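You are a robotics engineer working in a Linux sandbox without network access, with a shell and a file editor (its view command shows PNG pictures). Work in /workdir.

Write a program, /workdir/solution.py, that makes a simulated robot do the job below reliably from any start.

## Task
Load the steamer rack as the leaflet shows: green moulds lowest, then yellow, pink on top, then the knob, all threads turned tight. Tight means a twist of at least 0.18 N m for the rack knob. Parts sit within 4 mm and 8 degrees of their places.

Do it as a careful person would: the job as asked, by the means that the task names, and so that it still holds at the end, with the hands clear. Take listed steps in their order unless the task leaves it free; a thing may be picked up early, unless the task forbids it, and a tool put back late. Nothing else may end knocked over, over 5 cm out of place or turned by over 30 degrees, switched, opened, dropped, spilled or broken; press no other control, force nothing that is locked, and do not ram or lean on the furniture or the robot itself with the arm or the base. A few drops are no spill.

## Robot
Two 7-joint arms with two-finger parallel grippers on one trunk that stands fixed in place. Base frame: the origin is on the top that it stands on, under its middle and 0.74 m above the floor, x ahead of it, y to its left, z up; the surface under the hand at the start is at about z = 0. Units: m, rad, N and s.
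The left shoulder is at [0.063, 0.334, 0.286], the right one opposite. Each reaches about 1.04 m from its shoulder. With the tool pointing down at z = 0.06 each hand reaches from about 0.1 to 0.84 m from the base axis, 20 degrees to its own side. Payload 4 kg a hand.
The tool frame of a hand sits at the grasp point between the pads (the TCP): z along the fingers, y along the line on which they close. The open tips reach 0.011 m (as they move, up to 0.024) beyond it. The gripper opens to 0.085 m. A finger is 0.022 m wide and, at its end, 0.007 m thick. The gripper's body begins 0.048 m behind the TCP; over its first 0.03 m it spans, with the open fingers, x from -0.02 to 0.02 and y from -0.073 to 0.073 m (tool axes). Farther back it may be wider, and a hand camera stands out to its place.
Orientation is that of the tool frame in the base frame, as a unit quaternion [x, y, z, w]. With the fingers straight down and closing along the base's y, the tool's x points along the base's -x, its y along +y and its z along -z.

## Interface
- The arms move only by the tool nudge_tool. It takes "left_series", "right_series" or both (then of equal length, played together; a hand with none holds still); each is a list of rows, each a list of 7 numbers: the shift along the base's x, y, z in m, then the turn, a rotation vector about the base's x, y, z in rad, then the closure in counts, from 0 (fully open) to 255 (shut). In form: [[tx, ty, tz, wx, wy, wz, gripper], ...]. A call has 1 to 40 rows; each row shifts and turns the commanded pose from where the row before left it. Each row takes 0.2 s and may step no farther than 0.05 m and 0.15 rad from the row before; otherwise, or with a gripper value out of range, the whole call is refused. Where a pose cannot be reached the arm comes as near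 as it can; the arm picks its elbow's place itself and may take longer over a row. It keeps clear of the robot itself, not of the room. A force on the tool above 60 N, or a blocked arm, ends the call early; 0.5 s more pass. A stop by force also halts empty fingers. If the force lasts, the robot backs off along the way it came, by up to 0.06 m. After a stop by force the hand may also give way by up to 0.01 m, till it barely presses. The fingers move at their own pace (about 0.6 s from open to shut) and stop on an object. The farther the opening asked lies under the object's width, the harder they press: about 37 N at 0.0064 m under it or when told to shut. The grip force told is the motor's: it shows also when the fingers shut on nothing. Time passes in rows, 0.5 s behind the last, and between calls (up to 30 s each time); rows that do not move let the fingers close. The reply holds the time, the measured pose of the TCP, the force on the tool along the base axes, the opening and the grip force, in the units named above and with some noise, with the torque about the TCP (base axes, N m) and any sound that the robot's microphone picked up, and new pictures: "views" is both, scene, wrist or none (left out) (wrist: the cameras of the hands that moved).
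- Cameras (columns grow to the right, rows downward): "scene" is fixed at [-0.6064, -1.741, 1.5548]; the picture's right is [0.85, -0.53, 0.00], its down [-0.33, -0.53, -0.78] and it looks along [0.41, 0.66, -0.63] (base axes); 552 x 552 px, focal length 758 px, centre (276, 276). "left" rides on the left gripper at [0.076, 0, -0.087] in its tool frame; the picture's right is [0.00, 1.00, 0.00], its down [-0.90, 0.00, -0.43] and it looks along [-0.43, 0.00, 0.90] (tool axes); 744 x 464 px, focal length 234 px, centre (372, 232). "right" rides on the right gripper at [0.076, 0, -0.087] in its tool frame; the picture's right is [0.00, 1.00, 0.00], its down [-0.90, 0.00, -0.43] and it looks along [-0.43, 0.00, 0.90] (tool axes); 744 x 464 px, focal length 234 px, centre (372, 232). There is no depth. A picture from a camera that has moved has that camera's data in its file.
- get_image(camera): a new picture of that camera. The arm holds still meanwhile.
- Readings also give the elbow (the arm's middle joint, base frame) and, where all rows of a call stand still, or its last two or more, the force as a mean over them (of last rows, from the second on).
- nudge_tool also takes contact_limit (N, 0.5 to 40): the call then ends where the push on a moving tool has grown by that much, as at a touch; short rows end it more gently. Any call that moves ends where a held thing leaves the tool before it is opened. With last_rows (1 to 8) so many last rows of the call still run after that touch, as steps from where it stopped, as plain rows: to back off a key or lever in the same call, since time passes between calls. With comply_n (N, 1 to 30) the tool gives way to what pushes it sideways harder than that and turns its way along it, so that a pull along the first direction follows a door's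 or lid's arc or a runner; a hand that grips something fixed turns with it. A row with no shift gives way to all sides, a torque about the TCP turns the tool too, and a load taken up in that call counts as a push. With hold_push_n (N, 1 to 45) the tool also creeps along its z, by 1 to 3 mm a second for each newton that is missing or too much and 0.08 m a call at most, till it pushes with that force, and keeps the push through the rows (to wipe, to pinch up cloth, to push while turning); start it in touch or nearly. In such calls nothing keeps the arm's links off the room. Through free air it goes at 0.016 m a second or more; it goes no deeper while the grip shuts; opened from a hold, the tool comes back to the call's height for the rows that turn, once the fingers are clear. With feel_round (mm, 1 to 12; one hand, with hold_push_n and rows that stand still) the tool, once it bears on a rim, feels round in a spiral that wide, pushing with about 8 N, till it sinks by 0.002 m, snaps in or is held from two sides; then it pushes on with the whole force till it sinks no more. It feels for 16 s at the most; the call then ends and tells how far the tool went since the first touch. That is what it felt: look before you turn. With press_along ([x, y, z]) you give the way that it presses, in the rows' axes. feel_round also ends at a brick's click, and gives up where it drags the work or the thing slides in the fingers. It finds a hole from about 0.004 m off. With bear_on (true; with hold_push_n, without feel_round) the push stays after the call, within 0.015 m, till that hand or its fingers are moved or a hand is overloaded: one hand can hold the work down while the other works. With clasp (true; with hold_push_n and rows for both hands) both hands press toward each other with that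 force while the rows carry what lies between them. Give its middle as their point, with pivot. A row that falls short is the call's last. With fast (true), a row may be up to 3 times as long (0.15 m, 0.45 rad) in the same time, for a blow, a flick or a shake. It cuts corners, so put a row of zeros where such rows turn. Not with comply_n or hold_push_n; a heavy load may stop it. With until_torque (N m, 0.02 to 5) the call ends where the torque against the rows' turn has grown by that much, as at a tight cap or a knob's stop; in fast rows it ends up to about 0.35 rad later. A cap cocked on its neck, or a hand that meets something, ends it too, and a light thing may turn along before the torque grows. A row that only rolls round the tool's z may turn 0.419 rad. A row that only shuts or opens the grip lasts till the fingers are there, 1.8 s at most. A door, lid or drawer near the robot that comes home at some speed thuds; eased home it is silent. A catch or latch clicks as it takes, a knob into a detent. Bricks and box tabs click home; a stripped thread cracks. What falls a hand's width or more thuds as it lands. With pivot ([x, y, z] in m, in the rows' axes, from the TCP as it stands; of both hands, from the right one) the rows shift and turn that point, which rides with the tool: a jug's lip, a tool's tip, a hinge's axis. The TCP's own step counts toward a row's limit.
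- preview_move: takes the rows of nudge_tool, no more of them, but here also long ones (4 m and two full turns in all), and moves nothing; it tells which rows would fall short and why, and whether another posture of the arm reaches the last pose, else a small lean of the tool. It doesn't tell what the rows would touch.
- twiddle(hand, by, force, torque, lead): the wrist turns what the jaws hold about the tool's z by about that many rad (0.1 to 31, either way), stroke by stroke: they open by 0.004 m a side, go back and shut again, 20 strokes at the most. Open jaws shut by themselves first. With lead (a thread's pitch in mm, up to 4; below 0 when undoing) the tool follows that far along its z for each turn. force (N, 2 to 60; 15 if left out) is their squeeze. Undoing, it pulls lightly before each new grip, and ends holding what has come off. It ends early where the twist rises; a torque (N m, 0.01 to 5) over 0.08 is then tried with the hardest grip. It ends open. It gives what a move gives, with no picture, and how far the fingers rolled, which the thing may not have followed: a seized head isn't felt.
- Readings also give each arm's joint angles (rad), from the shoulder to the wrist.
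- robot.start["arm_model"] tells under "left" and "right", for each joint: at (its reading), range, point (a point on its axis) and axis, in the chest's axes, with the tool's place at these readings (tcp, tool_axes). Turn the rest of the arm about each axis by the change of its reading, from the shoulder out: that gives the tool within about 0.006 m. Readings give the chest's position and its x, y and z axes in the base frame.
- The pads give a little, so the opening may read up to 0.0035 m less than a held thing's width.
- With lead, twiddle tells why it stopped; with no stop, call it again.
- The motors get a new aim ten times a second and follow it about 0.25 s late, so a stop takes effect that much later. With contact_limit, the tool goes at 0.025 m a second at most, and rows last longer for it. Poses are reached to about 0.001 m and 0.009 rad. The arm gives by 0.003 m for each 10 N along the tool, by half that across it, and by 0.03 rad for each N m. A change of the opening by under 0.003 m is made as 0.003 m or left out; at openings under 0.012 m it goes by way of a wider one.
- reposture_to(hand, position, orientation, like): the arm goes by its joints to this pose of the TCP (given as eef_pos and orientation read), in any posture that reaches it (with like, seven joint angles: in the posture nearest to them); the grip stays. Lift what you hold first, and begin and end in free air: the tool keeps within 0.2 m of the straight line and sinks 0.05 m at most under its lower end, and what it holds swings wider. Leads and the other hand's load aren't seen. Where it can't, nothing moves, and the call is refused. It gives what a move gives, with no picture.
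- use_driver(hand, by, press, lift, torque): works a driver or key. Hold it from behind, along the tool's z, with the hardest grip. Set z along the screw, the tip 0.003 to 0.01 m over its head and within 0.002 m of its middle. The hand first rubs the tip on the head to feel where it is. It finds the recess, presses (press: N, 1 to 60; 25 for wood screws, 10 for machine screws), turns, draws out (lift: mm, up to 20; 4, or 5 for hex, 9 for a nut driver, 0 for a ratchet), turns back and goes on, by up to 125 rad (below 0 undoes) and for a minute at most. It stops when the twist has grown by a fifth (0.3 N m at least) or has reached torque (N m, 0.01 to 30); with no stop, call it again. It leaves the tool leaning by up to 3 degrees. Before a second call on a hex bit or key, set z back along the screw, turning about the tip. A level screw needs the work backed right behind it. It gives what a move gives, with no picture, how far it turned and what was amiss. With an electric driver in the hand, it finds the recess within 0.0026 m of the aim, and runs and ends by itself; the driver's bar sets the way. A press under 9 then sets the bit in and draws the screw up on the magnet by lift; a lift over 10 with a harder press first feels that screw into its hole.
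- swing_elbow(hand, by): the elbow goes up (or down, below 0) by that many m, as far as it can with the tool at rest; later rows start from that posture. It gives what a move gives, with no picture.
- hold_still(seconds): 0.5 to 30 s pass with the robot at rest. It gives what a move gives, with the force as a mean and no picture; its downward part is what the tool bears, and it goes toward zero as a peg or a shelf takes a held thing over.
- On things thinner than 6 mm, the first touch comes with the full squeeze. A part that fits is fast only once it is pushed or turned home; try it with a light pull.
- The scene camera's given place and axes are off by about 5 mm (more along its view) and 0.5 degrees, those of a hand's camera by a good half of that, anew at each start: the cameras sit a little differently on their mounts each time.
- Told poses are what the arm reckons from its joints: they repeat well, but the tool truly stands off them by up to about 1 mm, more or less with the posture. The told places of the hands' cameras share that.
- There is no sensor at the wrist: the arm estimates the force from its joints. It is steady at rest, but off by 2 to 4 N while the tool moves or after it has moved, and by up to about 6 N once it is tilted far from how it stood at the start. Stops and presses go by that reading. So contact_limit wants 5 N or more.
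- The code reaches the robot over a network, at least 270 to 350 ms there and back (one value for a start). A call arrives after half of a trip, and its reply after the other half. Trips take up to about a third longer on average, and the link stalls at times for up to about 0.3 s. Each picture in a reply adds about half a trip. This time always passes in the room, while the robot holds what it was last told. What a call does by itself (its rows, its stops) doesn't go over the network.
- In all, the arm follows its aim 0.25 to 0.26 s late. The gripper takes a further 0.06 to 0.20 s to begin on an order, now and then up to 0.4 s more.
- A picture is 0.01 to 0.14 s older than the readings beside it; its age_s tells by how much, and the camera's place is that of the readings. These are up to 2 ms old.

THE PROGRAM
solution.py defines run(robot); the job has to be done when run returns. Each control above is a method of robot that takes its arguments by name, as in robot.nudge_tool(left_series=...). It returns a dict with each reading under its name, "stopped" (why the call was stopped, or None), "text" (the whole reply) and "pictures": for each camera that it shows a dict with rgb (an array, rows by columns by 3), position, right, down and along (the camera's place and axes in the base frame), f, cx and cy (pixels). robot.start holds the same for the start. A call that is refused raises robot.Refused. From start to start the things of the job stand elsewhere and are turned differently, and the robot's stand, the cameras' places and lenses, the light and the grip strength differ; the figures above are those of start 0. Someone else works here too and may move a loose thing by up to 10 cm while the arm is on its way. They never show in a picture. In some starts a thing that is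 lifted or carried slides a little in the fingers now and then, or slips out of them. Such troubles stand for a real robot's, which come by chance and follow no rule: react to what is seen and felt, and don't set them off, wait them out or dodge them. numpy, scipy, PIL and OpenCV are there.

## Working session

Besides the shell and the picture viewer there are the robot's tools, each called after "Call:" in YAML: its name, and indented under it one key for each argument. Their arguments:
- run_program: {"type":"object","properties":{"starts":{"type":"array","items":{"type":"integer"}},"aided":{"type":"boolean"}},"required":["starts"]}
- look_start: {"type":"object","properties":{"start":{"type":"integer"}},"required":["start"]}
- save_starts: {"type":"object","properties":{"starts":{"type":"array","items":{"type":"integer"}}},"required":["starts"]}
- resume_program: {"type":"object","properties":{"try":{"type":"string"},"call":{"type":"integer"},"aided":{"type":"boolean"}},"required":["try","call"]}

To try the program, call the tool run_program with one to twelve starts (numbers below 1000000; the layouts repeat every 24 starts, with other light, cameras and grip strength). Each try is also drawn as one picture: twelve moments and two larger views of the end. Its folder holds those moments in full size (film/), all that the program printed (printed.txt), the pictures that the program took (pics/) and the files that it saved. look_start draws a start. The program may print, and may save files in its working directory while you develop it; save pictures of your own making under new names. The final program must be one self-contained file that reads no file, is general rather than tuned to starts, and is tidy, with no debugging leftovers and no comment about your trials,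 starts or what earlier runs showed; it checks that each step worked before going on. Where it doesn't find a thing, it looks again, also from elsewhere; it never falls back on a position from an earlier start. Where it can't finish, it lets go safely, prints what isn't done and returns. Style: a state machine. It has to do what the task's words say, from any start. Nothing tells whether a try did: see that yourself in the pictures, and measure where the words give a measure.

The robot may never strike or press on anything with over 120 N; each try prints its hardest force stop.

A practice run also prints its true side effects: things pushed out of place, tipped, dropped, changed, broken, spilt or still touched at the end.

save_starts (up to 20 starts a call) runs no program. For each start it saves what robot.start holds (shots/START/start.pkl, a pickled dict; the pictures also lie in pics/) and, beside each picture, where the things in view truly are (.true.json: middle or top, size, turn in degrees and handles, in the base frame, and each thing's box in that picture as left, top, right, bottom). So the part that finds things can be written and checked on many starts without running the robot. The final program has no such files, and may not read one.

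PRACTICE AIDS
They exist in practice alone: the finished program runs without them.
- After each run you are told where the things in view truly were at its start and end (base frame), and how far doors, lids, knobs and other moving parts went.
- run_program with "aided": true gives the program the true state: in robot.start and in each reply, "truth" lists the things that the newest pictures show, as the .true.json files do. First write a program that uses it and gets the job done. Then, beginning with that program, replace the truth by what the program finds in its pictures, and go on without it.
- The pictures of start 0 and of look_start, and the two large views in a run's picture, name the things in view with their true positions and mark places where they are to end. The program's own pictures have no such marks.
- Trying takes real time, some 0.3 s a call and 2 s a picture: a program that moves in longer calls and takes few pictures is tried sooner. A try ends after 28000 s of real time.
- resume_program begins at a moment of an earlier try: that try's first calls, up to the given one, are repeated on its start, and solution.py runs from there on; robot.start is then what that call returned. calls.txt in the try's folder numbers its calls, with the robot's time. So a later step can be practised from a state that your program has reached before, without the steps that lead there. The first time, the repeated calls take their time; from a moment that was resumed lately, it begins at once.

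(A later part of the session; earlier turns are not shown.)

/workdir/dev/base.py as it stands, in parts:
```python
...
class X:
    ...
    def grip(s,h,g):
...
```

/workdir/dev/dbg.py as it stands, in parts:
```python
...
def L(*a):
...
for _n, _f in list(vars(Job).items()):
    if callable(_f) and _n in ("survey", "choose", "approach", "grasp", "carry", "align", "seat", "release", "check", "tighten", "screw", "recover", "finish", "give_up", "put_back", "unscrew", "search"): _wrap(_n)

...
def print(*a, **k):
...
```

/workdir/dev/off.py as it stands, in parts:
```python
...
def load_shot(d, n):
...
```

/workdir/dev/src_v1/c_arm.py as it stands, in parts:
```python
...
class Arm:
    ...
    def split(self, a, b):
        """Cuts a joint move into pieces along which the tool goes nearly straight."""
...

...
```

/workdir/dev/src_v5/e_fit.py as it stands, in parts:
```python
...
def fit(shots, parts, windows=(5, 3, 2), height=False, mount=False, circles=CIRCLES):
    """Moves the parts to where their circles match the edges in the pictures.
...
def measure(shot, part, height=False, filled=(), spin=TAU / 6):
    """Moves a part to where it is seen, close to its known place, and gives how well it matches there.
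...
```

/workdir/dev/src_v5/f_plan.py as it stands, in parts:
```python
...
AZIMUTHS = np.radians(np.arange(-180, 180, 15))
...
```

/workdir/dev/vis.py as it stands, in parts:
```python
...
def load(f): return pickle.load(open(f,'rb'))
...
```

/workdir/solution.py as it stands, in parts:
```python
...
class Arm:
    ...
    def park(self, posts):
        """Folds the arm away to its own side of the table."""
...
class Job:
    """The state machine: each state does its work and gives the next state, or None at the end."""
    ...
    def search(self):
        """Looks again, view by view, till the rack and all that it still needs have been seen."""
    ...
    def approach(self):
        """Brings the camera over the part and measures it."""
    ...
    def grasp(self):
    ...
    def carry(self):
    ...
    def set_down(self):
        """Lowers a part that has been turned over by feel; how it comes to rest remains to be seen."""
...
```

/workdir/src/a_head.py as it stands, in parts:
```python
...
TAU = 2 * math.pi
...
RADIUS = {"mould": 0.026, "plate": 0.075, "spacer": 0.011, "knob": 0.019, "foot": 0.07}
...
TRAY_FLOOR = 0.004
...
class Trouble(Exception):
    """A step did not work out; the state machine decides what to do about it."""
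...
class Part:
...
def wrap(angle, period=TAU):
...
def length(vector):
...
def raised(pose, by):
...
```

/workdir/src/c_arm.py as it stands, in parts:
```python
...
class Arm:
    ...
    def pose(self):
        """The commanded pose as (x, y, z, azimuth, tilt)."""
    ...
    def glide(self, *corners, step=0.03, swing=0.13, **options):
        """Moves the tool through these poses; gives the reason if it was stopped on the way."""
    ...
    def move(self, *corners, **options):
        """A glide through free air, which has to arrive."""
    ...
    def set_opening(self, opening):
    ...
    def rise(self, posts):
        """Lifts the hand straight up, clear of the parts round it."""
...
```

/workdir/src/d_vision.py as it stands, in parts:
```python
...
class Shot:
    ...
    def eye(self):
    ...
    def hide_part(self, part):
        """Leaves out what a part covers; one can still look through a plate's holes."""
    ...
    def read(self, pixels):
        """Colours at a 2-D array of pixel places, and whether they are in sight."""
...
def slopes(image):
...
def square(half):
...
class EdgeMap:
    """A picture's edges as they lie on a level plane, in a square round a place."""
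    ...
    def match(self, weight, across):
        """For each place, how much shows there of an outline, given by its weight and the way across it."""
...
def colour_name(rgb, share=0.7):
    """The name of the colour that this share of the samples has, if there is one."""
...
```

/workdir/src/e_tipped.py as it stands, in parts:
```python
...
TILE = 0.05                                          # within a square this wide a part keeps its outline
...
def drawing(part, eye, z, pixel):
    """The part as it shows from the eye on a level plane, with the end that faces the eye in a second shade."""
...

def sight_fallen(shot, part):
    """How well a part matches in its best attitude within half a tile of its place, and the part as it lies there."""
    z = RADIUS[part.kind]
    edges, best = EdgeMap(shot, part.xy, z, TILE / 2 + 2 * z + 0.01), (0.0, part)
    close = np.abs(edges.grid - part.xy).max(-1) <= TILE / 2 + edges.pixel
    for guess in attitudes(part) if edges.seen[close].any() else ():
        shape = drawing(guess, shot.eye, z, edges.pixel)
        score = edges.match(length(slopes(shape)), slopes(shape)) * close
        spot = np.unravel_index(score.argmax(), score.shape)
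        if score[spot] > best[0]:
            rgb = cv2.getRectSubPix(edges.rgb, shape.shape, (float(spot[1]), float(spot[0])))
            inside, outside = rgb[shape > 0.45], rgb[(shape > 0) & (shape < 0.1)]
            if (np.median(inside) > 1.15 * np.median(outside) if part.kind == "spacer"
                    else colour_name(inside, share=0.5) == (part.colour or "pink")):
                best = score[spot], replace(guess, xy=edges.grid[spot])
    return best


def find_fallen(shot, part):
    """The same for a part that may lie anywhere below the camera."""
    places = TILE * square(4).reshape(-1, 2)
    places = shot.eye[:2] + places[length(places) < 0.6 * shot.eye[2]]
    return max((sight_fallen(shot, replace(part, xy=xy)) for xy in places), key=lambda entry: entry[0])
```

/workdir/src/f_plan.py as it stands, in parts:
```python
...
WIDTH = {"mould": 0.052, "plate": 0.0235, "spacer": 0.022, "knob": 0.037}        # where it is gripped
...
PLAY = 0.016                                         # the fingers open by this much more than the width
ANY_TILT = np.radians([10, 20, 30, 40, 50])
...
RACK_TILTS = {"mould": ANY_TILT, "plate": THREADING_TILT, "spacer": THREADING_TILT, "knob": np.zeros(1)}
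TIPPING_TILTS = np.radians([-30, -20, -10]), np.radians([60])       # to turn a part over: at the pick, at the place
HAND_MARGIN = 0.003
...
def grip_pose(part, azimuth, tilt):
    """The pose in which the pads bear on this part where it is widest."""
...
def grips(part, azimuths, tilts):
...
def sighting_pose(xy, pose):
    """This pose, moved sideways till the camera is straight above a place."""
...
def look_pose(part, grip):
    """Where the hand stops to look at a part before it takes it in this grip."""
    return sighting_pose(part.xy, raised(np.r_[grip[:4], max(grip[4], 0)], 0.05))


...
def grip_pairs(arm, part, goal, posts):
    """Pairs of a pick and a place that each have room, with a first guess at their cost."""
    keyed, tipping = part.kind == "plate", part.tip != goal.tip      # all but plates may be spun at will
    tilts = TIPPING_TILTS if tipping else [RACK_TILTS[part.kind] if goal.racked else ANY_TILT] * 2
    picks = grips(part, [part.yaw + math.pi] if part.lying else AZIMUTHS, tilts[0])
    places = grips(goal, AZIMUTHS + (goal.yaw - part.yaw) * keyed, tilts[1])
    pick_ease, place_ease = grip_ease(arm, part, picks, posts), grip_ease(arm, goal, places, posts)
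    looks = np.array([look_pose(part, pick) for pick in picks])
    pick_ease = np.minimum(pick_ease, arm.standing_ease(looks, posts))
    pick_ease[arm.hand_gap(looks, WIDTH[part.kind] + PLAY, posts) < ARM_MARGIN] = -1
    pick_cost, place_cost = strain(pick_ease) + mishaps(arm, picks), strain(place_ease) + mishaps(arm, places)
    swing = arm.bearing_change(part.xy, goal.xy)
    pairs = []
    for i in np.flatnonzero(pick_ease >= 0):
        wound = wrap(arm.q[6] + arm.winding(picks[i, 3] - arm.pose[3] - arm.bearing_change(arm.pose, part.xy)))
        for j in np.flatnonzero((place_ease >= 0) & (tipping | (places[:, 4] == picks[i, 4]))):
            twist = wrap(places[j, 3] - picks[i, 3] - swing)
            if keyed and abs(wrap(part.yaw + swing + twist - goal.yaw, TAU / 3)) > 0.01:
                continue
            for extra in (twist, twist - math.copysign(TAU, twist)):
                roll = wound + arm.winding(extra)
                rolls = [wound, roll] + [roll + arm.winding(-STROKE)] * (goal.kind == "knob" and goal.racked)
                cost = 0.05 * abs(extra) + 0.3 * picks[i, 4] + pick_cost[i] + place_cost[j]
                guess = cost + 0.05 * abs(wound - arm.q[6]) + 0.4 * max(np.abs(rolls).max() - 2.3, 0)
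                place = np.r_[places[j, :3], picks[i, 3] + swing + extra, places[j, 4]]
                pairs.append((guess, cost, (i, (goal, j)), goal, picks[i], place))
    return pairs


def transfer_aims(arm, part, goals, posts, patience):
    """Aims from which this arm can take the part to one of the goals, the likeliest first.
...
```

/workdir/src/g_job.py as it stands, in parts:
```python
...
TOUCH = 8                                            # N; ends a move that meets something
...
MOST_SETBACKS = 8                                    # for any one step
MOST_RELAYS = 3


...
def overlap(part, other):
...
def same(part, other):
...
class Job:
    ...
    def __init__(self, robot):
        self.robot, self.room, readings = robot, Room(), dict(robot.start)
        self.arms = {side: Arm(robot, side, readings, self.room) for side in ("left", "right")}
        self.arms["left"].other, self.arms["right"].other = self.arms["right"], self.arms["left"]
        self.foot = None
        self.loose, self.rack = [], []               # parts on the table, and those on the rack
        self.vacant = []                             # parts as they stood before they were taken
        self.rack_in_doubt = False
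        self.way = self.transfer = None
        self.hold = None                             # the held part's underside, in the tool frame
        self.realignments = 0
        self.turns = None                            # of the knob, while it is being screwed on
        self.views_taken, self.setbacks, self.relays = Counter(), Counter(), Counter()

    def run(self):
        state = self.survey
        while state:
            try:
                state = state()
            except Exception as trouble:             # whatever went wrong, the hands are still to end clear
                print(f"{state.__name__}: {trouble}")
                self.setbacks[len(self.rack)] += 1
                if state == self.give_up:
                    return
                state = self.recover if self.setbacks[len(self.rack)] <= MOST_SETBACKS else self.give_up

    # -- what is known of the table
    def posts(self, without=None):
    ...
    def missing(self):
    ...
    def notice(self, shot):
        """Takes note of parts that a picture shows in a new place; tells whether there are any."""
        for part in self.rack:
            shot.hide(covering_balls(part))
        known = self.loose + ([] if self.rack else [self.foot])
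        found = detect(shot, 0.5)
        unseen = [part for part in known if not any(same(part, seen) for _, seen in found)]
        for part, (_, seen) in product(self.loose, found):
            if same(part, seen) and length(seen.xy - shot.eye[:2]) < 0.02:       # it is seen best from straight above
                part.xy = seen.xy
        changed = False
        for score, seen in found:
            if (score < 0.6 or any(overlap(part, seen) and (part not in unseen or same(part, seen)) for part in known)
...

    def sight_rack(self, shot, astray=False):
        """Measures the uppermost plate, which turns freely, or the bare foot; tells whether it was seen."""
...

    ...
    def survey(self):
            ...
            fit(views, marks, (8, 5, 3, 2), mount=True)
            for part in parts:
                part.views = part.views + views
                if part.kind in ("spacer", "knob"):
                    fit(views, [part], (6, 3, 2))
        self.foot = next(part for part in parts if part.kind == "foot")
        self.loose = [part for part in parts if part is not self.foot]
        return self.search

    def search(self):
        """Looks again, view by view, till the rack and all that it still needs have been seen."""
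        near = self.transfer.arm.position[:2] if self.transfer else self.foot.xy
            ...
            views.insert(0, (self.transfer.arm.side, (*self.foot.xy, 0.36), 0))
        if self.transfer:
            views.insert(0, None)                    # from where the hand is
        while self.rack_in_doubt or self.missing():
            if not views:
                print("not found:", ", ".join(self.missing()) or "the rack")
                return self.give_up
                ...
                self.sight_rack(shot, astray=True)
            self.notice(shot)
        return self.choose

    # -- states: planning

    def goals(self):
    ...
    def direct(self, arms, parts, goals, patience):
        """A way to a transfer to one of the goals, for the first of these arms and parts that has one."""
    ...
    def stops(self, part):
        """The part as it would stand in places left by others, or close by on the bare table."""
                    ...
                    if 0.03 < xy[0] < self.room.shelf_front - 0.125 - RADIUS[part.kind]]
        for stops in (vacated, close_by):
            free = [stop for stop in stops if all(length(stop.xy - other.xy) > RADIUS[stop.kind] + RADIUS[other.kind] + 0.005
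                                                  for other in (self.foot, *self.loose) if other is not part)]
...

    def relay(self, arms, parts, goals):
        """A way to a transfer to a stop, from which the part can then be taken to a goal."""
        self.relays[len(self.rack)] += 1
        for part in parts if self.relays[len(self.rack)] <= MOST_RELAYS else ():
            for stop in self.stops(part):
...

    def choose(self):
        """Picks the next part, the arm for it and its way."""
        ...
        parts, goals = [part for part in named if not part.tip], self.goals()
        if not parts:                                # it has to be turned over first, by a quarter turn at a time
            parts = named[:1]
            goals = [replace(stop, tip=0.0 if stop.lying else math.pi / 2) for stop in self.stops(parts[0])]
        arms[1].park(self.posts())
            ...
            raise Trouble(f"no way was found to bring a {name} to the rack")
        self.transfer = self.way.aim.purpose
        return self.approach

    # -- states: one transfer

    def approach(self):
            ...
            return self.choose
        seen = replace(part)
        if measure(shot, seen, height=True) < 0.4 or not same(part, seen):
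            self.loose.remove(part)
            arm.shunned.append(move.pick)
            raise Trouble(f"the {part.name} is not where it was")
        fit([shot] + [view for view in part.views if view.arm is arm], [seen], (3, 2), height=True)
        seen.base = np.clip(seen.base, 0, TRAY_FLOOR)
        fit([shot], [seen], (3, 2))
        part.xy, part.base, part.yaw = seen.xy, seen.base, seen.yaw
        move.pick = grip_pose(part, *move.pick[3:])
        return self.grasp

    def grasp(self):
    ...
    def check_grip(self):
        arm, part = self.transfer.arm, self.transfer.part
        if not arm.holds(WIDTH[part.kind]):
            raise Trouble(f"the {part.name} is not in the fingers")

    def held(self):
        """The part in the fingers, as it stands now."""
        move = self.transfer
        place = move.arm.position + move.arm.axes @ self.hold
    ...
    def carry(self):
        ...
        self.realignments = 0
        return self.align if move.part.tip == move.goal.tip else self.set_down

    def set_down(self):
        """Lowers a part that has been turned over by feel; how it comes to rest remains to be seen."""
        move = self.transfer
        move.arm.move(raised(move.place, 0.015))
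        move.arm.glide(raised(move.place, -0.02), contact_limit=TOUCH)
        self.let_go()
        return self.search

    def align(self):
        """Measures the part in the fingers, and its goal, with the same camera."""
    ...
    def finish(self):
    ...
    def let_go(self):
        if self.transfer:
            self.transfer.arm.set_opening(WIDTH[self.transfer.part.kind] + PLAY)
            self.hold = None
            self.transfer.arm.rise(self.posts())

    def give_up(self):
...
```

View /workdir/pics/z.png

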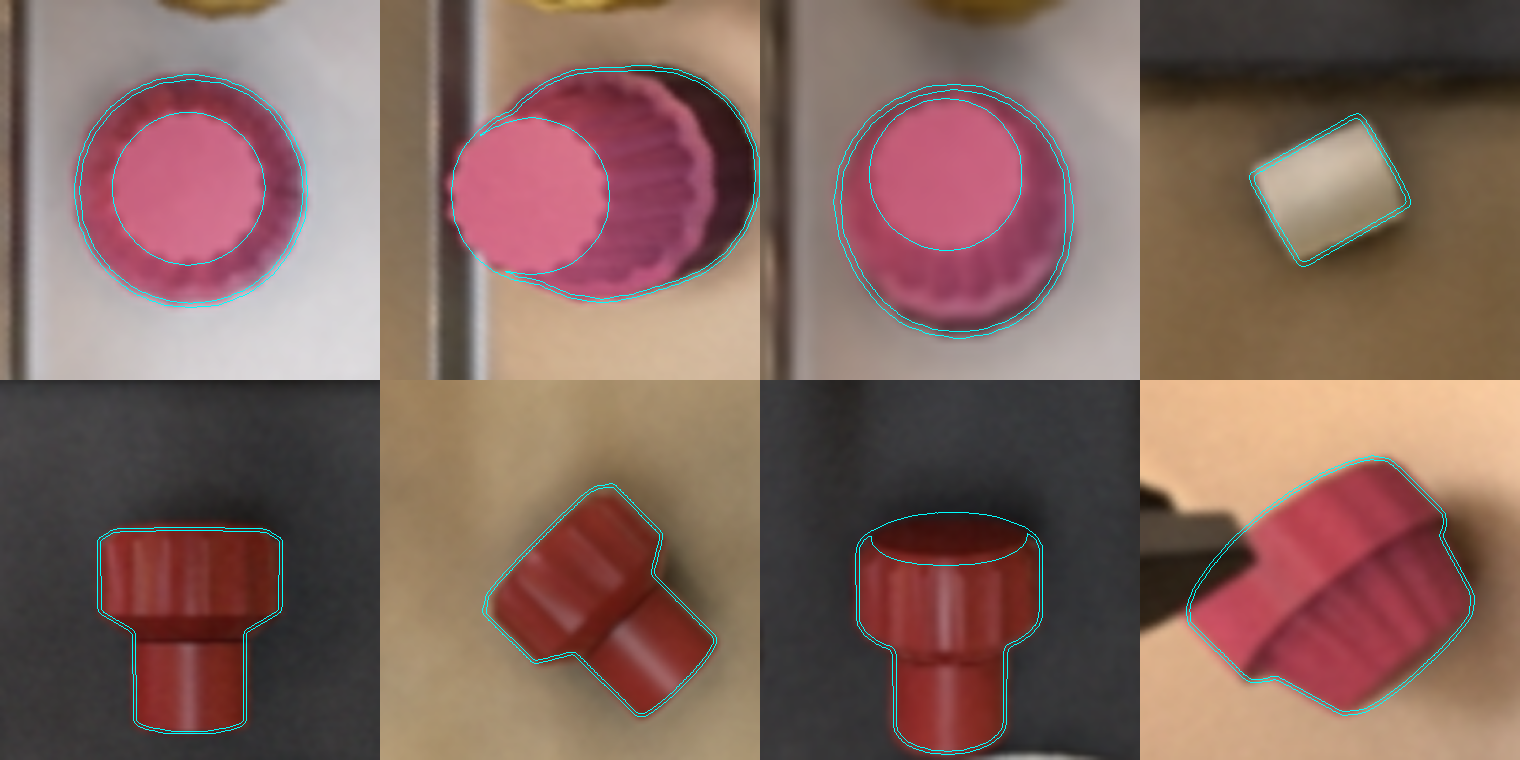

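```bash
cd /workdir; export OMP_NUM_THREADS=1; cat > dev/t_fall3.py <<'EOF'
exec(open('/workdir/dev/off.py').read())
_att=attitudes
out=[]
for d in sorted(glob.glob(sys.argv[1])):
    for f in sorted(glob.glob(d+'/s???.pkl')):
        n=int(f[-7:-4]); v=pickle.load(open(f,'rb'))
        if v['state']!='approach' or v['move']['part'][0]=='plate': continue
        shot,v=load_shot(d,n); p=Part(*v['move']['part'])
        attitudes=lambda q:_att(q)[:1]; a,pa=sight_fallen(shot,p)
        attitudes=lambda q:_att(q)[1:]; b,pb=sight_fallen(shot,p)
        out.append((p.kind,a,b))
        if a-b<.05 or a<.5: print(d[-11:],n,p.name,f'{a:.2f} {b:.2f} tip {math.degrees(pb.tip):.0f}',(pa.xy-p.xy)*1000,flush=True)
for k in('mould','spacer','knob'):
    x=np.array([o[1:] for o in out if o[0]==k]); print(k,len(x),np.percentile(x[:,0],[0,5,50,95]),np.percentile(x[:,1],[5,50,95,100]))
EOF
(python3 dev/t_fall3.py '/workdir/runs/029*' > /tmp/a.txt & python3 dev/t_fall3.py '/workdir/runs/024*' > /tmp/b.txt; wait); cat /tmp/a.txt /tmp/b.txt
```

```text
029_start51 19 spacer 0.00 0.00 tip 0 [0. 0.]
029_start51 53 knob 0.53 0.51 tip 180 [ 1.417 -1.417]
029_start58 26 yellow mould 0.12 0.15 tip 90 [ 25.475 -16.436]
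029_start59 51 knob 0.60 0.57 tip 180 [ 1.432 -0.716]
029_start61 54 knob 0.00 0.62 tip 180 [0. 0.]
029_start63 10 green mould 0.00 0.21 tip 90 [0. 0.]
mould 114 [0.    0.679 0.862 0.906] [0.535 0.658 0.688 0.702]
spacer 24 [0.    0.855 0.906 0.96 ] [0.373 0.396 0.422 0.456]
knob 10 [0.    0.239 0.69  0.729] [0.53  0.616 0.656 0.67 ]
024_start25 49 knob 0.50 0.43 tip 180 [0.    0.713]
024_start28 52 knob 0.56 0.53 tip 180 [ 1.453 -0.726]
mould 102 [0.592 0.698 0.859 0.905] [0.562 0.663 0.696 0.704]
spacer 25 [0.844 0.859 0.888 0.958] [0.368 0.394 0.433 0.486]
knob 11 [0.495 0.525 0.694 0.736] [0.482 0.619 0.646 0.661]
```

```bash
cd /workdir; export OMP_NUM_THREADS=1; python3 - <<'EOF'
s=open('src/f_plan.py').read()
s=s.replace('''    """Where the hand stops to look at a part before it takes it in this grip."""
    return sighting_pose(part.xy, raised(np.r_[grip[:4], max(grip[4], 0)], 0.05))''','''    """Where the hand stops to look at a part before it takes it in this grip."""
    return raised(grip, 0.08) if part.tip else sighting_pose(part.xy, raised(grip, 0.05))''')
s=s.replace("np.radians([-30, -20, -10]), np.radians([60])","np.radians([-30, -20, -10, 0]), np.radians([60])")
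s=s.replace('''    picks = grips(part, [part.yaw + math.pi] if part.lying else AZIMUTHS, tilts[0])''','''    along = part.yaw + math.pi * np.arange(1, 2 + (part.kind == "spacer"))         # a spacer's ends are alike
    picks = grips(part, along if part.lying else AZIMUTHS, tilts[0])''')
open('src/f_plan.py','w').write(s)
s=open('src/g_job.py').read()
s=s.replace('''        for part in parts if self.relays[len(self.rack)] <= MOST_RELAYS else ():''','''        for part in parts if self.relays[len(self.rack)] <= MOST_RELAYS and not parts[0].tip else ():''')
open('src/g_job.py','w').write(s)
EOF
printf '%s\n' $(for n in $(seq 0 23); do echo $n:1 $n:2; done) | timeout 570 xargs -P2 -n1 python3 dev/t_tip.py > /tmp/a.txt 2>&1; sort -n /tmp/a.txt | cut -c1-330
```

```text
0:1 yellow mould [ 0.391 -0.409] tip 90 yaw -179 OK right tilt 0 60 to [ 0.308 -0.39 ] tip 0.0 cpu 6
0:2 knob [ 0.367 -0.14 ] tip 90 yaw -137 FAIL cpu 1 left hand [-38. -26. -18. -13.   2.] arm [-1.  -0.4 -0.2  0.1  0.7] places [5, 9, 10, 5] right hand [-38. -26. -18. -13.   2.] arm [-1.  -0.4 -0.3  0.1  0.7] places [7, 5, 7, 4]
1:1 yellow mould [ 0.302 -0.442] tip 180 yaw -152 OK right tilt -30 60 to [ 0.186 -0.341] tip 1.6 cpu 2
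1:2 spacer [0.385 0.3  ] tip 90 yaw -147 OK left tilt 0 60 to [0.409 0.287] tip 0.0 cpu 1
2:1 spacer [0.269 0.489] tip 90 yaw 81 FAIL cpu 1 left hand [-41. -28. -12.   7.  28.] arm [-4.1 -2.4 -0.7 -0.1 -0.6] places [10, 4, 1, 1] right hand [-41. -28. -12.   7.  17.] arm [-10. -10. -10. -10. -10.] places [7, 4, 1, 2]
2:2 yellow mould [ 0.304 -0.21 ] tip 90 yaw -82 OK right tilt 0 60 to [ 0.241 -0.235] tip 0.0 cpu 2
3:1 knob [ 0.437 -0.166] tip 90 yaw -62 FAIL cpu 1 left hand [-15. -19. -24. -26. -25.] arm [-10.   -0.5   0.2   0.3   0.6] places [11, 6, 8, 4] right hand [-15. -19. -24. -26. -25.] arm [-0.1  0.4  0.2  0.3  0.6] places [9, 10, 7, 2]
3:2 pink mould [ 0.446 -0.391] tip 180 yaw -15 OK right tilt -20 60 to [ 0.436 -0.362] tip 1.6 cpu 2
4:1 yellow mould [ 0.325 -0.29 ] tip 180 yaw 83 OK right tilt -20 60 to [ 0.386 -0.39 ] tip 1.6 cpu 4
4:2 spacer [0.428 0.322] tip 90 yaw -118 OK left tilt 0 60 to [0.346 0.354] tip 0.0 cpu 3
5:1 green mould [ 0.393 -0.275] tip 180 yaw -26 OK right tilt -20 60 to [0.308 0.203] tip 1.6 cpu 1
5:2 pink mould [ 0.347 -0.243] tip 90 yaw -111 OK right tilt 0 60 to [ 0.358 -0.24 ] tip 0.0 cpu 1
6:1 green mould [ 0.169 -0.152] tip 90 yaw 56 OK right tilt -20 60 to [0.208 0.203] tip 0.0 cpu 0
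6:2 yellow mould [ 0.333 -0.226] tip 180 yaw -114 OK right tilt -30 60 to [ 0.336 -0.24 ] tip 1.6 cpu 1
7:1 pink mould [ 0.464 -0.141] tip 90 yaw 177 OK right tilt 0 60 to [ 0.272 -0.235] tip 0.0 cpu 0
7:2 spacer [0.502 0.35 ] tip 90 yaw -131 OK left tilt -30 60 to [0.308 0.203] tip 0.0 cpu 0
8:1 pink mould [ 0.441 -0.126] tip 90 yaw -24 FAIL cpu 1 left hand [-40. -22.  -2.  -2. -13.] arm [-10.   -0.5   0.5   0.8   0.5] places [2, 4, 5, 2] right hand [-40. -22.  -2.  -2. -13.] arm [-1.5 -0.5  0.5  0.8  0.5] places [3, 6, 7, 7]
8:2 green mould [ 0.278 -0.098] tip 90 yaw -4 OK right tilt -30 60 to [0.299 0.2  ] tip 0.0 cpu 1
9:1 spacer [0.488 0.205] tip 90 yaw 131 OK left tilt -20 60 to [0.289 0.001] tip 0.0 cpu 1
9:2 green mould [ 0.372 -0.454] tip 90 yaw -63 FAIL cpu 1 left hand [-8. -8. -7. -6. -6.] arm [-10. -10. -10. -10. -10.] places [4, 9, 1, 1] right hand [-8. -8. -7. -6. -6.] arm [1.6 1.6 1.4 0.9 0.4] places [6, 7, 4, 4]
10:1 knob [ 0.475 -0.085] tip 90 yaw -112 OK left tilt -20 60 to [ 0.447 -0.057] tip 0.0 cpu 1
10:2 knob [ 0.484 -0.063] tip 90 yaw -20 OK left tilt -20 60 to [ 0.447 -0.057] tip 0.0 cpu 0
11:1 spacer [0.413 0.237] tip 90 yaw -51 OK left tilt 0 60 to [0.372 0.259] tip 0.0 cpu 0
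11:2 green mould [ 0.286 -0.404] tip 180 yaw -30 OK right tilt -20 60 to [0.252 0.051] tip 1.6 cpu 5
12:1 knob [0.489 0.165] tip 180 yaw 145 OK left tilt -30 60 to [0.308 0.203] tip 1.6 cpu 1
12:2 pink mould [ 0.191 -0.202] tip 90 yaw 79 OK right tilt -30 60 to [ 0.372 -0.159] tip 0.0 cpu 1
13:1 knob [0.397 0.159] tip 90 yaw 80 OK left tilt -30 60 to [0.273 0.2  ] tip 0.0 cpu 0
13:2 green mould [ 0.309 -0.133] tip 90 yaw -34 OK right tilt -30 60 to [0.273 0.2  ] tip 0.0 cpu 0
14:1 green mould [ 0.263 -0.216] tip 90 yaw -149 OK left tilt 0 60 to [ 0.183 -0.216] tip 0.0 cpu 1
14:2 yellow mould [ 0.417 -0.222] tip 90 yaw -39 FAIL cpu 1 left hand [-4. -4. -4. -4. -5.] arm [-10.  -10.    0.2   1.1   1.6] places [6, 2, 6, 1] right hand [-4. -4. -4. -4. -5.] arm [-0.4  0.5  1.4  1.4  1. ] places [7, 2, 7, 3]
15:1 pink mould [ 0.251 -0.387] tip 90 yaw 150 FAIL cpu 1 left hand [12. 23. 37. 40. 49.] arm [ -3.   -1.7  -0.2 -10.  -10. ] places [0, 0, 0, 1] right hand [12. 23. 37. 54. 60.] arm [-10.   -3.1  -1.6  -0.8  -0.1] places [4, 3, 5, 5]
15:2 pink mould [ 0.397 -0.28 ] tip 90 yaw -8 OK right tilt 0 60 to [ 0.4   -0.305] tip 0.0 cpu 3
16:1 yellow mould [ 0.359 -0.343] tip 90 yaw -16 OK right tilt -30 60 to [ 0.366 -0.354] tip 0.0 cpu 1
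16:2 green mould [ 0.467 -0.531] tip 90 yaw -0 FAIL cpu 1 left hand [-66. -47. -26.  -3.  21.] arm [-10. -10. -10. -10. -10.] places [2, 8, 1, 2] right hand [-66. -47. -26.  -3.  21.] arm [-2.1 -1.1  0.   1.1  1.6] places [4, 7, 4, 5]
17:1 green mould [ 0.266 -0.253] tip 90 yaw 80 OK right tilt -20 60 to [0.208 0.203] tip 0.0 cpu 1
17:2 pink mould [ 0.301 -0.291] tip 90 yaw -167 OK left tilt -10 60 to [ 0.346 -0.24 ] tip 0.0 cpu 1
18:1 pink mould [ 0.471 -0.123] tip 90 yaw 176 OK right tilt -10 60 to [ 0.291 -0.237] tip 0.0 cpu 0
18:2 green mould [ 0.433 -0.342] tip 90 yaw 110 OK right tilt -20 60 to [0.297 0.197] tip 0.0 cpu 1
19:1 yellow mould [ 0.442 -0.202] tip 180 yaw -76 OK right tilt 0 60 to [ 0.436 -0.24 ] tip 1.6 cpu 1
19:2 green mould [ 0.304 -0.14 ] tip 180 yaw 142 OK right tilt -30 60 to [0.308 0.203] tip 1.6 cpu 1
20:1 green mould [ 0.346 -0.243] tip 90 yaw 118 FAIL cpu 1 left hand [-4. -4. -4. -4. -5.] arm [1.6 1.6 1.6 1.3 0.5] places [2, 1, 2, 9] right hand [-4. -4. -4. -4. -5.] arm [0.5 0.4 0.3 0.4 0.6] places [3, 2, 4, 4]
20:2 knob [0.385 0.2  ] tip 180 yaw -77 OK left tilt -10 60 to [0.258 0.203] tip 1.6 cpu 5
21:1 pink mould [ 0.245 -0.339] tip 90 yaw -25 OK right tilt -30 60 to [ 0.308 -0.39 ] tip 0.0 cpu 0
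21:2 knob [0.426 0.052] tip 90 yaw -101 OK left tilt -30 60 to [0.258 0.053] tip 0.0 cpu 4
22:1 knob [0.438 0.183] tip 90 yaw -113 OK left tilt 0 60 to [0.434 0.166] tip 0.0 cpu 1
22:2 pink mould [ 0.197 -0.305] tip 90 yaw -31 OK right tilt -30 60 to [ 0.358 -0.24 ] tip 0.0 cpu 5
23:1 pink mould [ 0.202 -0.275] tip 90 yaw -102 FAIL cpu 2 left hand [15. 22. 32. 41. 36.] arm [-10.   -0.6  -0.6  -0.4   0.1] places [2, 4, 5, 5, 6, 5, 7, 5] right hand [15. 22. 32. 43. 48.] arm [-1.7 -1.9 -1.8 -1.4 -1. ] places [3, 6, 7, 8, 9, 9, 9, 15]
23:2 green mould [ 0.236 -0.154] tip 90 yaw -70 OK left tilt -20 60 to [ 0.358 -0.24 ] tip 0.0 cpu 1
```

```bash
cd /workdir; export OMP_NUM_THREADS=1; python3 - <<'EOF'
s=open('src/e_tipped.py').read()
a=s.index('def sight_fallen')
s=s[:a]+'''def sight_fallen(shot, part):
    """How well a part matches in its best attitude within half a tile of its place, and the part as it lies there."""
    z = RADIUS[part.kind]
    edges, sightings = EdgeMap(shot, part.xy, z, TILE / 2 + 2 * z + 0.01), [(0.0, part)]
    close = np.abs(edges.grid - part.xy).max(-1) <= TILE / 2 + edges.pixel
    for guess in attitudes(part) if edges.seen[close].any() else ():
        shape = drawing(guess, shot.eye, z, edges.pixel)
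        score = edges.match(length(slopes(shape)), slopes(shape)) * close
        spot = np.unravel_index(score.argmax(), score.shape)
        rgb = cv2.getRectSubPix(edges.rgb, shape.shape, (float(spot[1]), float(spot[0])))
        inside, outside = rgb[shape > 0.45], rgb[(shape > 0) & (shape < 0.1)]
        shade_fits = (np.median(inside) > 1.15 * np.median(outside) if part.kind == "spacer"
                      else colour_name(inside, share=0.5) == (part.colour or "pink"))
        sightings.append((score[spot] + 0.05 * (not guess.tip) - 0.15 * (not shade_fits), replace(guess, xy=edges.grid[spot])))
    return max(sightings, key=lambda entry: entry[0])


def find_fallen(shot, name):
    """The part of this name, however it lies, if it is seen anywhere below the camera; or None."""
    *colour, kind = name.split()
    places = TILE * square(4).reshape(-1, 2)
    places = shot.eye[:2] + places[length(places) < 0.6 * shot.eye[2]]
    score, part = max((sight_fallen(shot, Part(kind, xy, TRAY_FLOOR / 2, colour="".join(colour))) for xy in places),
                      key=lambda entry: entry[0])
    return part if score > 0.6 else None
'''
open('src/e_tipped.py','w').write(s)

s=open('src/g_job.py').read()
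s=s.replace('''        self.rack_in_doubt = False
        self.way''','''        self.fallen = {}                             # by name, where a part has left the fingers unguided
        self.rack_in_doubt = False
        self.way''')
s=s.replace('''        unseen = [part for part in known if not any(same(part, seen) for _, seen in found)]
        for part, (_, seen) in product(self.loose, found):
            if same(part, seen) and length(seen.xy - shot.eye[:2]) < 0.02:       # it is seen best from straight above
''','''        unseen = [part for part in known if not part.tip and not any(same(part, seen) for _, seen in found)]
        for part, (_, seen) in product(self.loose, found):
            if same(part, seen) and not part.tip and length(seen.xy - shot.eye[:2]) < 0.02:     # seen best from straight above
''')
s=s.replace('''    def sight_rack(self, shot, astray=False):''','''    def notice_fallen(self, shot):
        """Takes note of missing parts that a picture shows in any attitude, among those that are known."""
        for part in self.loose:
            shot.hide_part(part)
        for name in self.missing():
            part = name != "plate" and find_fallen(shot, name)
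            if part and not any(overlap(part, other) for other in self.loose):
                self.loose.append(part)
                self.fallen[name] = part.xy

    def sight_rack(self, shot, astray=False):''')
s=s.replace('''        if self.transfer:
            views.insert(0, None)                    # from where the hand is
''','''        if self.transfer:
            arm = self.transfer.arm
            views[:0] = [None] + [(arm.side, (*xy, 0.3), math.degrees(arm.pose[3]))      # None: from where the hand is
                                  for name, xy in self.fallen.items() if name in self.missing()]
''')
s=s.replace('''            self.notice(shot)
        return self.choose
''','''            self.notice(shot)
            if self.fallen:
                self.notice_fallen(shot)
        return self.choose
''')
s=s.replace('''        seen = replace(part)
        if measure(shot, seen, height=True) < 0.4 or not same(part, seen):
            self.loose.remove(part)
            arm.shunned.append(move.pick)
            raise Trouble(f"the {part.name} is not where it was")
        fit([shot] + [view for view in part.views if view.arm is arm], [seen], (3, 2), height=True)
        seen.base = np.clip(seen.base, 0, TRAY_FLOOR)
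        fit([shot], [seen], (3, 2))
        part.xy, part.base, part.yaw = seen.xy, seen.base, seen.yaw
        move.pick = grip_pose(part, *move.pick[3:])
        return self.grasp
''','''        seen = self.sight_loose(shot, part)
        if seen is None:
            self.loose.remove(part)
            arm.shunned.append(move.pick)
            raise Trouble(f"the {part.name} is not where it was")
        spin = wrap(seen.yaw - part.yaw, math.pi if part.kind == "spacer" else TAU) * part.lying
        as_planned = abs(seen.tip - part.tip) < 0.5 and abs(spin) < 0.3 and same(part, seen)
        part.xy, part.base, part.yaw, part.tip = seen.xy, seen.base, seen.yaw, seen.tip
        if not as_planned:
            raise Trouble(f"the {part.name} lies otherwise than it seemed")
        move.pick = grip_pose(part, move.pick[3] + spin, move.pick[4])
        return self.grasp
''')
s=s.replace('''    def sight_rack(self, shot, astray=False):''','''    def sight_loose(self, shot, part):
        """A part on the table as a close look shows it; None if it is not there."""
        if part.name in self.fallen and part.kind != "plate":
            score, seen = sight_fallen(shot, part)
            if seen.tip or part.tip:
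                return seen if score > 0.5 else None
        seen = replace(part)
        if measure(shot, seen, height=True) < 0.4 or not same(part, seen):
            return None
        fit([shot] + [view for view in part.views if view.arm is shot.arm], [seen], (3, 2), height=True)
        seen.base = np.clip(seen.base, 0, TRAY_FLOOR)
        fit([shot], [seen], (3, 2))
        return seen

    def sight_rack(self, shot, astray=False):''')
s=s.replace('''        if not parts:                                # it has to be turned over first, by a quarter turn at a time
            parts = named[:1]
''','''        if not parts:                                # it has to be turned over first, by a quarter turn at a time
            parts = named[:1]
''')
s=s.replace('''        move.arm.glide(raised(move.place, -0.02), contact_limit=TOUCH)
        self.let_go()
        return self.search
''','''        move.arm.glide(raised(move.place, -0.02), contact_limit=TOUCH)
        self.setbacks[len(self.rack)] += 0.5
        self.let_go()
        return self.search
''')
s=s.replace('''            self.transfer.arm.set_opening(WIDTH[self.transfer.part.kind] + PLAY)
            self.hold = None
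            self.transfer.arm.rise(self.posts())
''','''            arm, part = self.transfer.arm, self.transfer.part
            if self.hold is not None and part not in self.loose:
                self.fallen[part.name] = self.held().xy
            arm.set_opening(WIDTH[part.kind] + PLAY)
            self.hold = None
            arm.rise(self.posts())
''')
s=s.replace('''        state = self.survey
        while state:
            try:
                state = state()
            except Exception as trouble:             # whatever went wrong, the hands are still to end clear
                print(f"{state.__name__}: {trouble}")
                self.setbacks[len(self.rack)] += 1
                if state == self.give_up:
                    return
                state = self.recover if self.setbacks[len(self.rack)] <= MOST_SETBACKS else self.give_up
''','''        state = self.survey
        while state and self.setbacks[len(self.rack)] <= MOST_SETBACKS:
            try:
                state = state()
            except Exception as trouble:             # whatever went wrong, the hands are still to end clear
                print(f"{state.__name__}: {trouble}")
                self.setbacks[len(self.rack)] += 1
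                state = self.recover
        self.finish()
''')
open('src/g_job.py','w').write(s)
EOF
grep -n "give_up\|self.finish\|def finish\|def retire" src/g_job.py
```

```text
71:        self.finish()
208:                return self.give_up
263:            return self.finish
476:    def finish(self):
480:    def retire(self):
529:    def give_up(self):
```

```bash
cd /workdir; export OMP_NUM_THREADS=1; python3 - <<'EOF'
s=open('src/g_job.py').read()
s=s.replace('''        while state and self.setbacks[len(self.rack)] <= MOST_SETBACKS:
''','''        while state:
''')
s=s.replace('''                state = self.recover
        self.finish()
''','''                if state == self.give_up:
                    return
                state = self.recover if self.setbacks[len(self.rack)] <= MOST_SETBACKS else self.give_up
''')
s=s.replace('''        self.setbacks[len(self.rack)] += 0.5
''','')
s=s.replace("MOST_RELAYS = 3\n","MOST_RELAYS = 5                                      # moves of a part from one place on the table to another\n")
s=s.replace('''        for stops in (vacated, close_by):
''','''        for stops in (vacated, close_by) if self.relays[len(self.rack)] < MOST_RELAYS else ():
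''')
a=s.index('        self.relays[len(self.rack)] += 1\n'); b=s.index('    def choose(self)')
s=s[:a]+'''        for part in parts:
            for stop, yaw in product(self.stops(part), AZIMUTHS[::6] if part.lying else [part.yaw]):
                stop = replace(stop, yaw=yaw)
                onward = (aim for arm in arms for aim in transfer_aims(arm, stop, goals, self.posts(part), 15))
                way = any(onward) and self.direct(arms, [part], [stop], 25)
                if way:
                    return way
        return None

'''+s[b:]
s=s.replace('''        self.transfer = self.way.aim.purpose
        return self.approach
''','''        self.transfer = self.way.aim.purpose
        self.relays[len(self.rack)] += not self.transfer.goal.racked
        return self.approach
''')
s=s.replace("return self.align if move.part.tip == move.goal.tip else self.set_down","return self.set_down if move.part.tip else self.align")
s=s.replace('"""Lowers a part that has been turned over by feel; how it comes to rest remains to be seen."""','"""Lowers a part that had fallen over by feel; how it comes to rest remains to be seen."""')
open('src/g_job.py','w').write(s)

s=open('src/f_plan.py').read()
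a=s.index('    keyed, tipping = '); b=s.index('    pick_ease, place_ease = ')
s=s[:a]+'''    tipping = part.tip != goal.tip
    period = TAU / 3 if part.kind == "plate" else TAU if part.lying and not tipping else 0      # 0: it may be spun at will
    tilts = TIPPING_TILTS if tipping else [RACK_TILTS[part.kind] if goal.racked else ANY_TILT] * 2
    ends = [math.pi] if tipping and part.kind != "spacer" else [0, math.pi]     # the wrist is to go towards its top
    azimuths = part.yaw + np.array(ends) if part.lying else AZIMUTHS
    picks = grips(part, azimuths, tilts[0])
    places = grips(goal, azimuths + goal.yaw - part.yaw if period else AZIMUTHS, tilts[1])
'''+s[b:]
s=s.replace("if keyed and abs(wrap(part.yaw + swing + twist - goal.yaw, TAU / 3)) > 0.01:","if period and abs(wrap(part.yaw + swing + twist - goal.yaw, period)) > 0.01:")
open('src/f_plan.py','w').write(s)
EOF
printf '%s\n' 0:2 2:1 3:1 8:1 9:2 14:2 15:1 16:2 20:1 23:1 1:2 4:2 | timeout 570 xargs -P2 -n1 python3 dev/t_tip.py > /tmp/a.txt 2>&1; sort -n /tmp/a.txt | cut -c1-330
```

```text
0:2 knob [ 0.367 -0.14 ] tip 90 yaw -137 OK left tilt 40 40 to [0.399 0.135] tip 1.6 cpu 4
1:2 spacer [0.385 0.3  ] tip 90 yaw -147 OK left tilt 0 60 to [0.409 0.287] tip 0.0 cpu 1
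2:1 spacer [0.269 0.489] tip 90 yaw 81 FAIL cpu 11 left hand [-41. -28. -12.   7.  28.] arm [-4.1 -2.4 -0.7 -0.1 -0.6] places [10, 4, 1, 1] right hand [-41. -28. -12.   7.  17.] arm [-10. -10. -10. -10. -10.] places [7, 4, 1, 2]
3:1 knob [ 0.437 -0.166] tip 90 yaw -62 FAIL cpu 7 left hand [-15. -19. -24. -26. -25.] arm [-10.   -0.5   0.2   0.3   0.6] places [11, 6, 8, 4] right hand [-15. -19. -24. -26. -25.] arm [-0.1  0.4  0.2  0.3  0.6] places [9, 10, 7, 2]
4:2 spacer [0.428 0.322] tip 90 yaw -118 OK left tilt 0 60 to [0.346 0.354] tip 0.0 cpu 2
8:1 pink mould [ 0.441 -0.126] tip 90 yaw -24 OK right tilt 10 10 to [ 0.358 -0.162] tip 1.6 cpu 1
9:2 green mould [ 0.372 -0.454] tip 90 yaw -63 FAIL cpu 9 left hand [-8. -8. -7. -6. -6.] arm [-10. -10. -10. -10. -10.] places [4, 9, 1, 1] right hand [-8. -8. -7. -6. -6.] arm [1.6 1.6 1.4 0.9 0.4] places [6, 7, 4, 4]
14:2 yellow mould [ 0.417 -0.222] tip 90 yaw -39 FAIL cpu 6 left hand [-4. -4. -4. -4. -5.] arm [-10.  -10.    0.2   1.1   1.6] places [6, 2, 6, 1] right hand [-4. -4. -4. -4. -5.] arm [-0.4  0.5  1.4  1.4  1. ] places [7, 2, 7, 3]
15:1 pink mould [ 0.251 -0.387] tip 90 yaw 150 OK right tilt 20 20 to [ 0.4   -0.305] tip 1.6 cpu 2
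16:2 green mould [ 0.467 -0.531] tip 90 yaw -0 OK right tilt 20 20 to [ 0.288 -0.356] tip 1.6 cpu 1
20:1 green mould [ 0.346 -0.243] tip 90 yaw 118 FAIL cpu 6 left hand [-4. -4. -4. -4. -5.] arm [1.6 1.6 1.6 1.3 0.5] places [2, 1, 2, 9] right hand [-4. -4. -4. -4. -5.] arm [0.5 0.4 0.3 0.4 0.6] places [3, 2, 4, 4]
23:1 pink mould [ 0.202 -0.275] tip 90 yaw -102 OK left tilt 10 10 to [ 0.358 -0.162] tip 1.6 cpu 1
```

```bash
cd /workdir; export OMP_NUM_THREADS=1; sed -i 's/"put_back", "unscrew", "search")/"put_back", "unscrew", "search", "set_down")/' dev/dbg.py; cat >> dev/dbg.py <<'EOF'
_sf = Job.sight_loose
def _sight_loose(self, shot, part):
    r = _sf(self, shot, part)
    if part.name in self.fallen: L("  LOOSE", part.name, part.xy, round(math.degrees(part.tip)), round(math.degrees(part.yaw)), "->", r and (r.xy, round(math.degrees(r.tip)), round(math.degrees(r.yaw))))
    return r
Job.sight_loose = _sight_loose
_ff = find_fallen
def find_fallen(shot, name):
    r = _ff(shot, name); L("  FALLEN", name, r and (r.xy, round(math.degrees(r.tip)), round(math.degrees(r.yaw)))); return r
EOF
cat > dev/e15.py <<'EOF'

def lay(job, part, tip):
    arms = [job.arms[s] for s in (("right", "left") if part.kind == "mould" else ("left", "right"))]
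    arms[1].park(job.posts())
    job.way = job.direct(arms[:1], [part], [replace(s, tip=tip) for s in [part, *job.stops(part)]], 30)
    if not job.way: print("no way", part.name); return False
    job.transfer = job.way.aim.purpose
    if tip > 2:
        job.sight_loose = lambda shot, p: p
    job.notice = lambda shot: False
    job.approach(); job.grasp(); job.carry(); job.set_down()
    del job.notice; job.__dict__.pop("sight_loose", None)
    job.search()
    print("laid", [(p.name, p.xy.round(3), round(math.degrees(p.tip)), round(math.degrees(p.yaw))) for p in job.loose if p.name == part.name])
    return True

_survey = Job.survey
def survey(job):
    _survey(job); job.search()
    for name in ("knob", "spacer", "green mould", "yellow mould"):
        for part in sorted((p for p in job.loose if p.name == name), key=lambda p: p.xy[0]):
            try:
                if lay(job, part, math.pi / 2): break
            except Trouble as e:
                print("trouble", part.name, e); job.let_go(); job.search()
    for part in [p for p in job.loose if p.name == "yellow mould" and p.lying]:
        part.yaw += math.pi
        try:
            if not lay(job, part, math.pi): part.yaw -= math.pi
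        except Trouble as e:
            print("trouble", part.name, e); job.let_go(); job.search()
    return job.search
Job.survey = survey
EOF
cat src/*.py dev/dbg.py dev/e15.py > solution.py; python3 -c "import solution"
```

```text
(no output)
```

Call:
run_program:
  starts: [7,20]
  aided: true

```text
start 7: the program ran to its end; ended at 2096 s after 716 calls; force stops 0; side effects: none; picture: runs/034_start7/film.png
truly, at the start (base frame, m): steamer rack foot middle [0.404, 0.001, 0.081], turned -52.0 degrees; steamer plate middle [0.308, 0.367, 0.014], turned -90.0 degrees; green cake mould middle [0.358, -0.24, 0.021], turned -90.0 degrees; green cake mould middle [0.28, -0.162, 0.021], turned -90.0 degrees; green cake mould middle [0.452, -0.311, 0.021], turned 166.0 degrees; rack spacer middle [0.358, 0.537, 0.013], turned -117.0 degrees; steamer plate middle [0.308, 0.203, 0.014], turned -90.0 degrees; yellow cake mould middle [0.28, -0.318, 0.021], turned -90.0 degrees; yellow cake mould middle [0.358, -0.162, 0.021], turned -90.0 degrees; yellow cake mould middle [0.436, -0.24, 0.021], turned -90.0 degrees; rack spacer middle [0.504, 0.497, 0.013], turned -67.0 degrees; steamer plate middle [0.449, 0.285, 0.014], turned -90.0 degrees; pink cake mould middle [0.272, -0.235, 0.021], turned -7.0 degrees; pink cake mould middle [0.358, -0.318, 0.021], turned -90.0 degrees; pink cake mould middle [0.459, -0.154, 0.021], turned -38.0 degrees; rack knob middle [0.463, 0.165, 0.024], turned -90.0 degrees
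truly, at the end (base frame, m): steamer rack foot middle [0.404, -0.002, 0.081], turned -57.0 degrees; steamer plate middle [0.404, -0.002, 0.136], turned 141.0 degrees; green cake mould middle [0.45, -0.007, 0.036], turned -82.0 degrees; green cake mould middle [0.377, -0.038, 0.036], turned -124.0 degrees; steamer plate middle [0.405, -0.002, 0.044], turned -96.0 degrees; yellow cake mould middle [0.376, -0.037, 0.082], turned -159.0 degrees; yellow cake mould middle [0.45, -0.008, 0.082], turned -82.0 degrees; steamer plate middle [0.404, -0.002, 0.09], turned -98.0 degrees; pink cake mould middle [0.448, -0.009, 0.128], turned 0.0 degrees; pink cake mould middle [0.375, -0.036, 0.128], turned -53.0 degrees; pink cake mould middle [0.388, 0.04, 0.128], turned -17.0 degrees; rack knob middle [0.404, -0.002, 0.166], turned -35.0 degrees; rack tray middle [0.378, 0.285, 0.007], turned -90.0 degrees; red tea towel middle [0.347, -0.475, 0.018], its own corners [[0.403, -0.417, 0.001], [0.441, -0.461, 0.001], [0.25, -0.561, 0.001], [0.279, -0.359, 0.01]], 24% lying open
trouble knob the knob is not where it was
not found: knob
no way spacer
trouble spacer the spacer is not where it was
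not found: spacer, knob
trouble green mould the green mould is not where it was
not found: green mould, spacer, knob
trouble green mould the green mould is not where it was
not found: green mould, spacer, knob
no way green mould
laid [('yellow mould', array([ 0.358, -0.161]), 0, 0), ('yellow mould', array([ 0.435, -0.239]), 0, 0), ('yellow mould', array([ 0.203, -0.326]), 90, 90)]
no way yellow mould
The rack is loaded and its knob is tight.

start 20: the program ran to its end; ended at 1185 s after 388 calls; force stops 0; side effects: none; picture: runs/034_start20/film.png
truly, at the start (base frame, m): steamer rack foot middle [0.261, 0.006, 0.081], turned 17.0 degrees; steamer plate middle [0.258, 0.367, 0.014], turned -90.0 degrees; green cake mould middle [0.308, -0.24, 0.021], turned -90.0 degrees; green cake mould middle [0.386, -0.318, 0.021], turned -90.0 degrees; rack spacer middle [0.279, 0.511, 0.013], turned 95.0 degrees; steamer plate middle [0.258, 0.203, 0.014], turned -90.0 degrees; yellow cake mould middle [0.308, -0.162, 0.021], turned -90.0 degrees; yellow cake mould middle [0.407, -0.241, 0.021], turned -129.0 degrees; rack spacer middle [0.394, 0.384, 0.017], turned 87.0 degrees; steamer plate middle [0.399, 0.285, 0.014], turned -90.0 degrees; pink cake mould middle [0.23, -0.24, 0.021], turned -90.0 degrees; pink cake mould middle [0.308, -0.318, 0.021], turned -90.0 degrees; pink cake mould middle [0.386, -0.162, 0.021], turned -90.0 degrees; rack knob middle [0.384, 0.162, 0.024], turned -9.0 degrees; steamer leaflet middle [0.562, -0.32, 0.133], turned -91.0 degrees; mould tray middle [0.308, -0.24, 0.007], turned -90.0 degrees
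truly, at the end (base frame, m): steamer rack foot middle [0.261, 0.006, 0.081], turned 17.0 degrees; steamer plate middle [0.258, 0.367, 0.014], turned -90.0 degrees; green cake mould middle [0.224, 0.036, 0.036], turned -33.0 degrees; rack spacer middle [0.267, 0.52, 0.01], turned 75.0 degrees; steamer plate middle [0.261, 0.007, 0.044], turned 172.0 degrees; yellow cake mould middle [0.227, 0.036, 0.082], turned -90.0 degrees; yellow cake mould middle [0.249, -0.04, 0.082], turned -85.0 degrees; steamer plate middle [0.261, 0.006, 0.09], turned 167.0 degrees; pink cake mould middle [0.23, -0.24, 0.021], turned -90.0 degrees; pink cake mould middle [0.308, -0.318, 0.021], turned -90.0 degrees; pink cake mould middle [0.386, -0.162, 0.021], turned -90.0 degrees; rack knob middle [0.384, 0.162, 0.024], turned -9.0 degrees; red tea towel middle [0.297, -0.475, 0.018], its own corners [[0.353, -0.417, 0.001], [0.391, -0.461, 0.001], [0.2, -0.561, 0.001], [0.229, -0.359, 0.01]], 24% lying open; rack tray middle [0.328, 0.285, 0.007], turned -90.0 degrees
trouble knob the knob is not where it was
not found: knob
laid [('spacer', array([0.395, 0.383]), 0, 0), ('spacer', array([0.26 , 0.368]), 0, 0)]
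trouble green mould the green mould is not where it was
trouble green mould the green mould is not where it was
trouble green mould the green mould is not where it was
no way yellow mould
no way yellow mould
no way yellow mould
grasp: the green mould is not in the fingers
choose: no way was found to bring a spacer to the rack
looking round: the right arm finds no way to where it should stand
not found: spacer
Not done: spacer, plate, pink mould, pink mould, pink mould, knob
```

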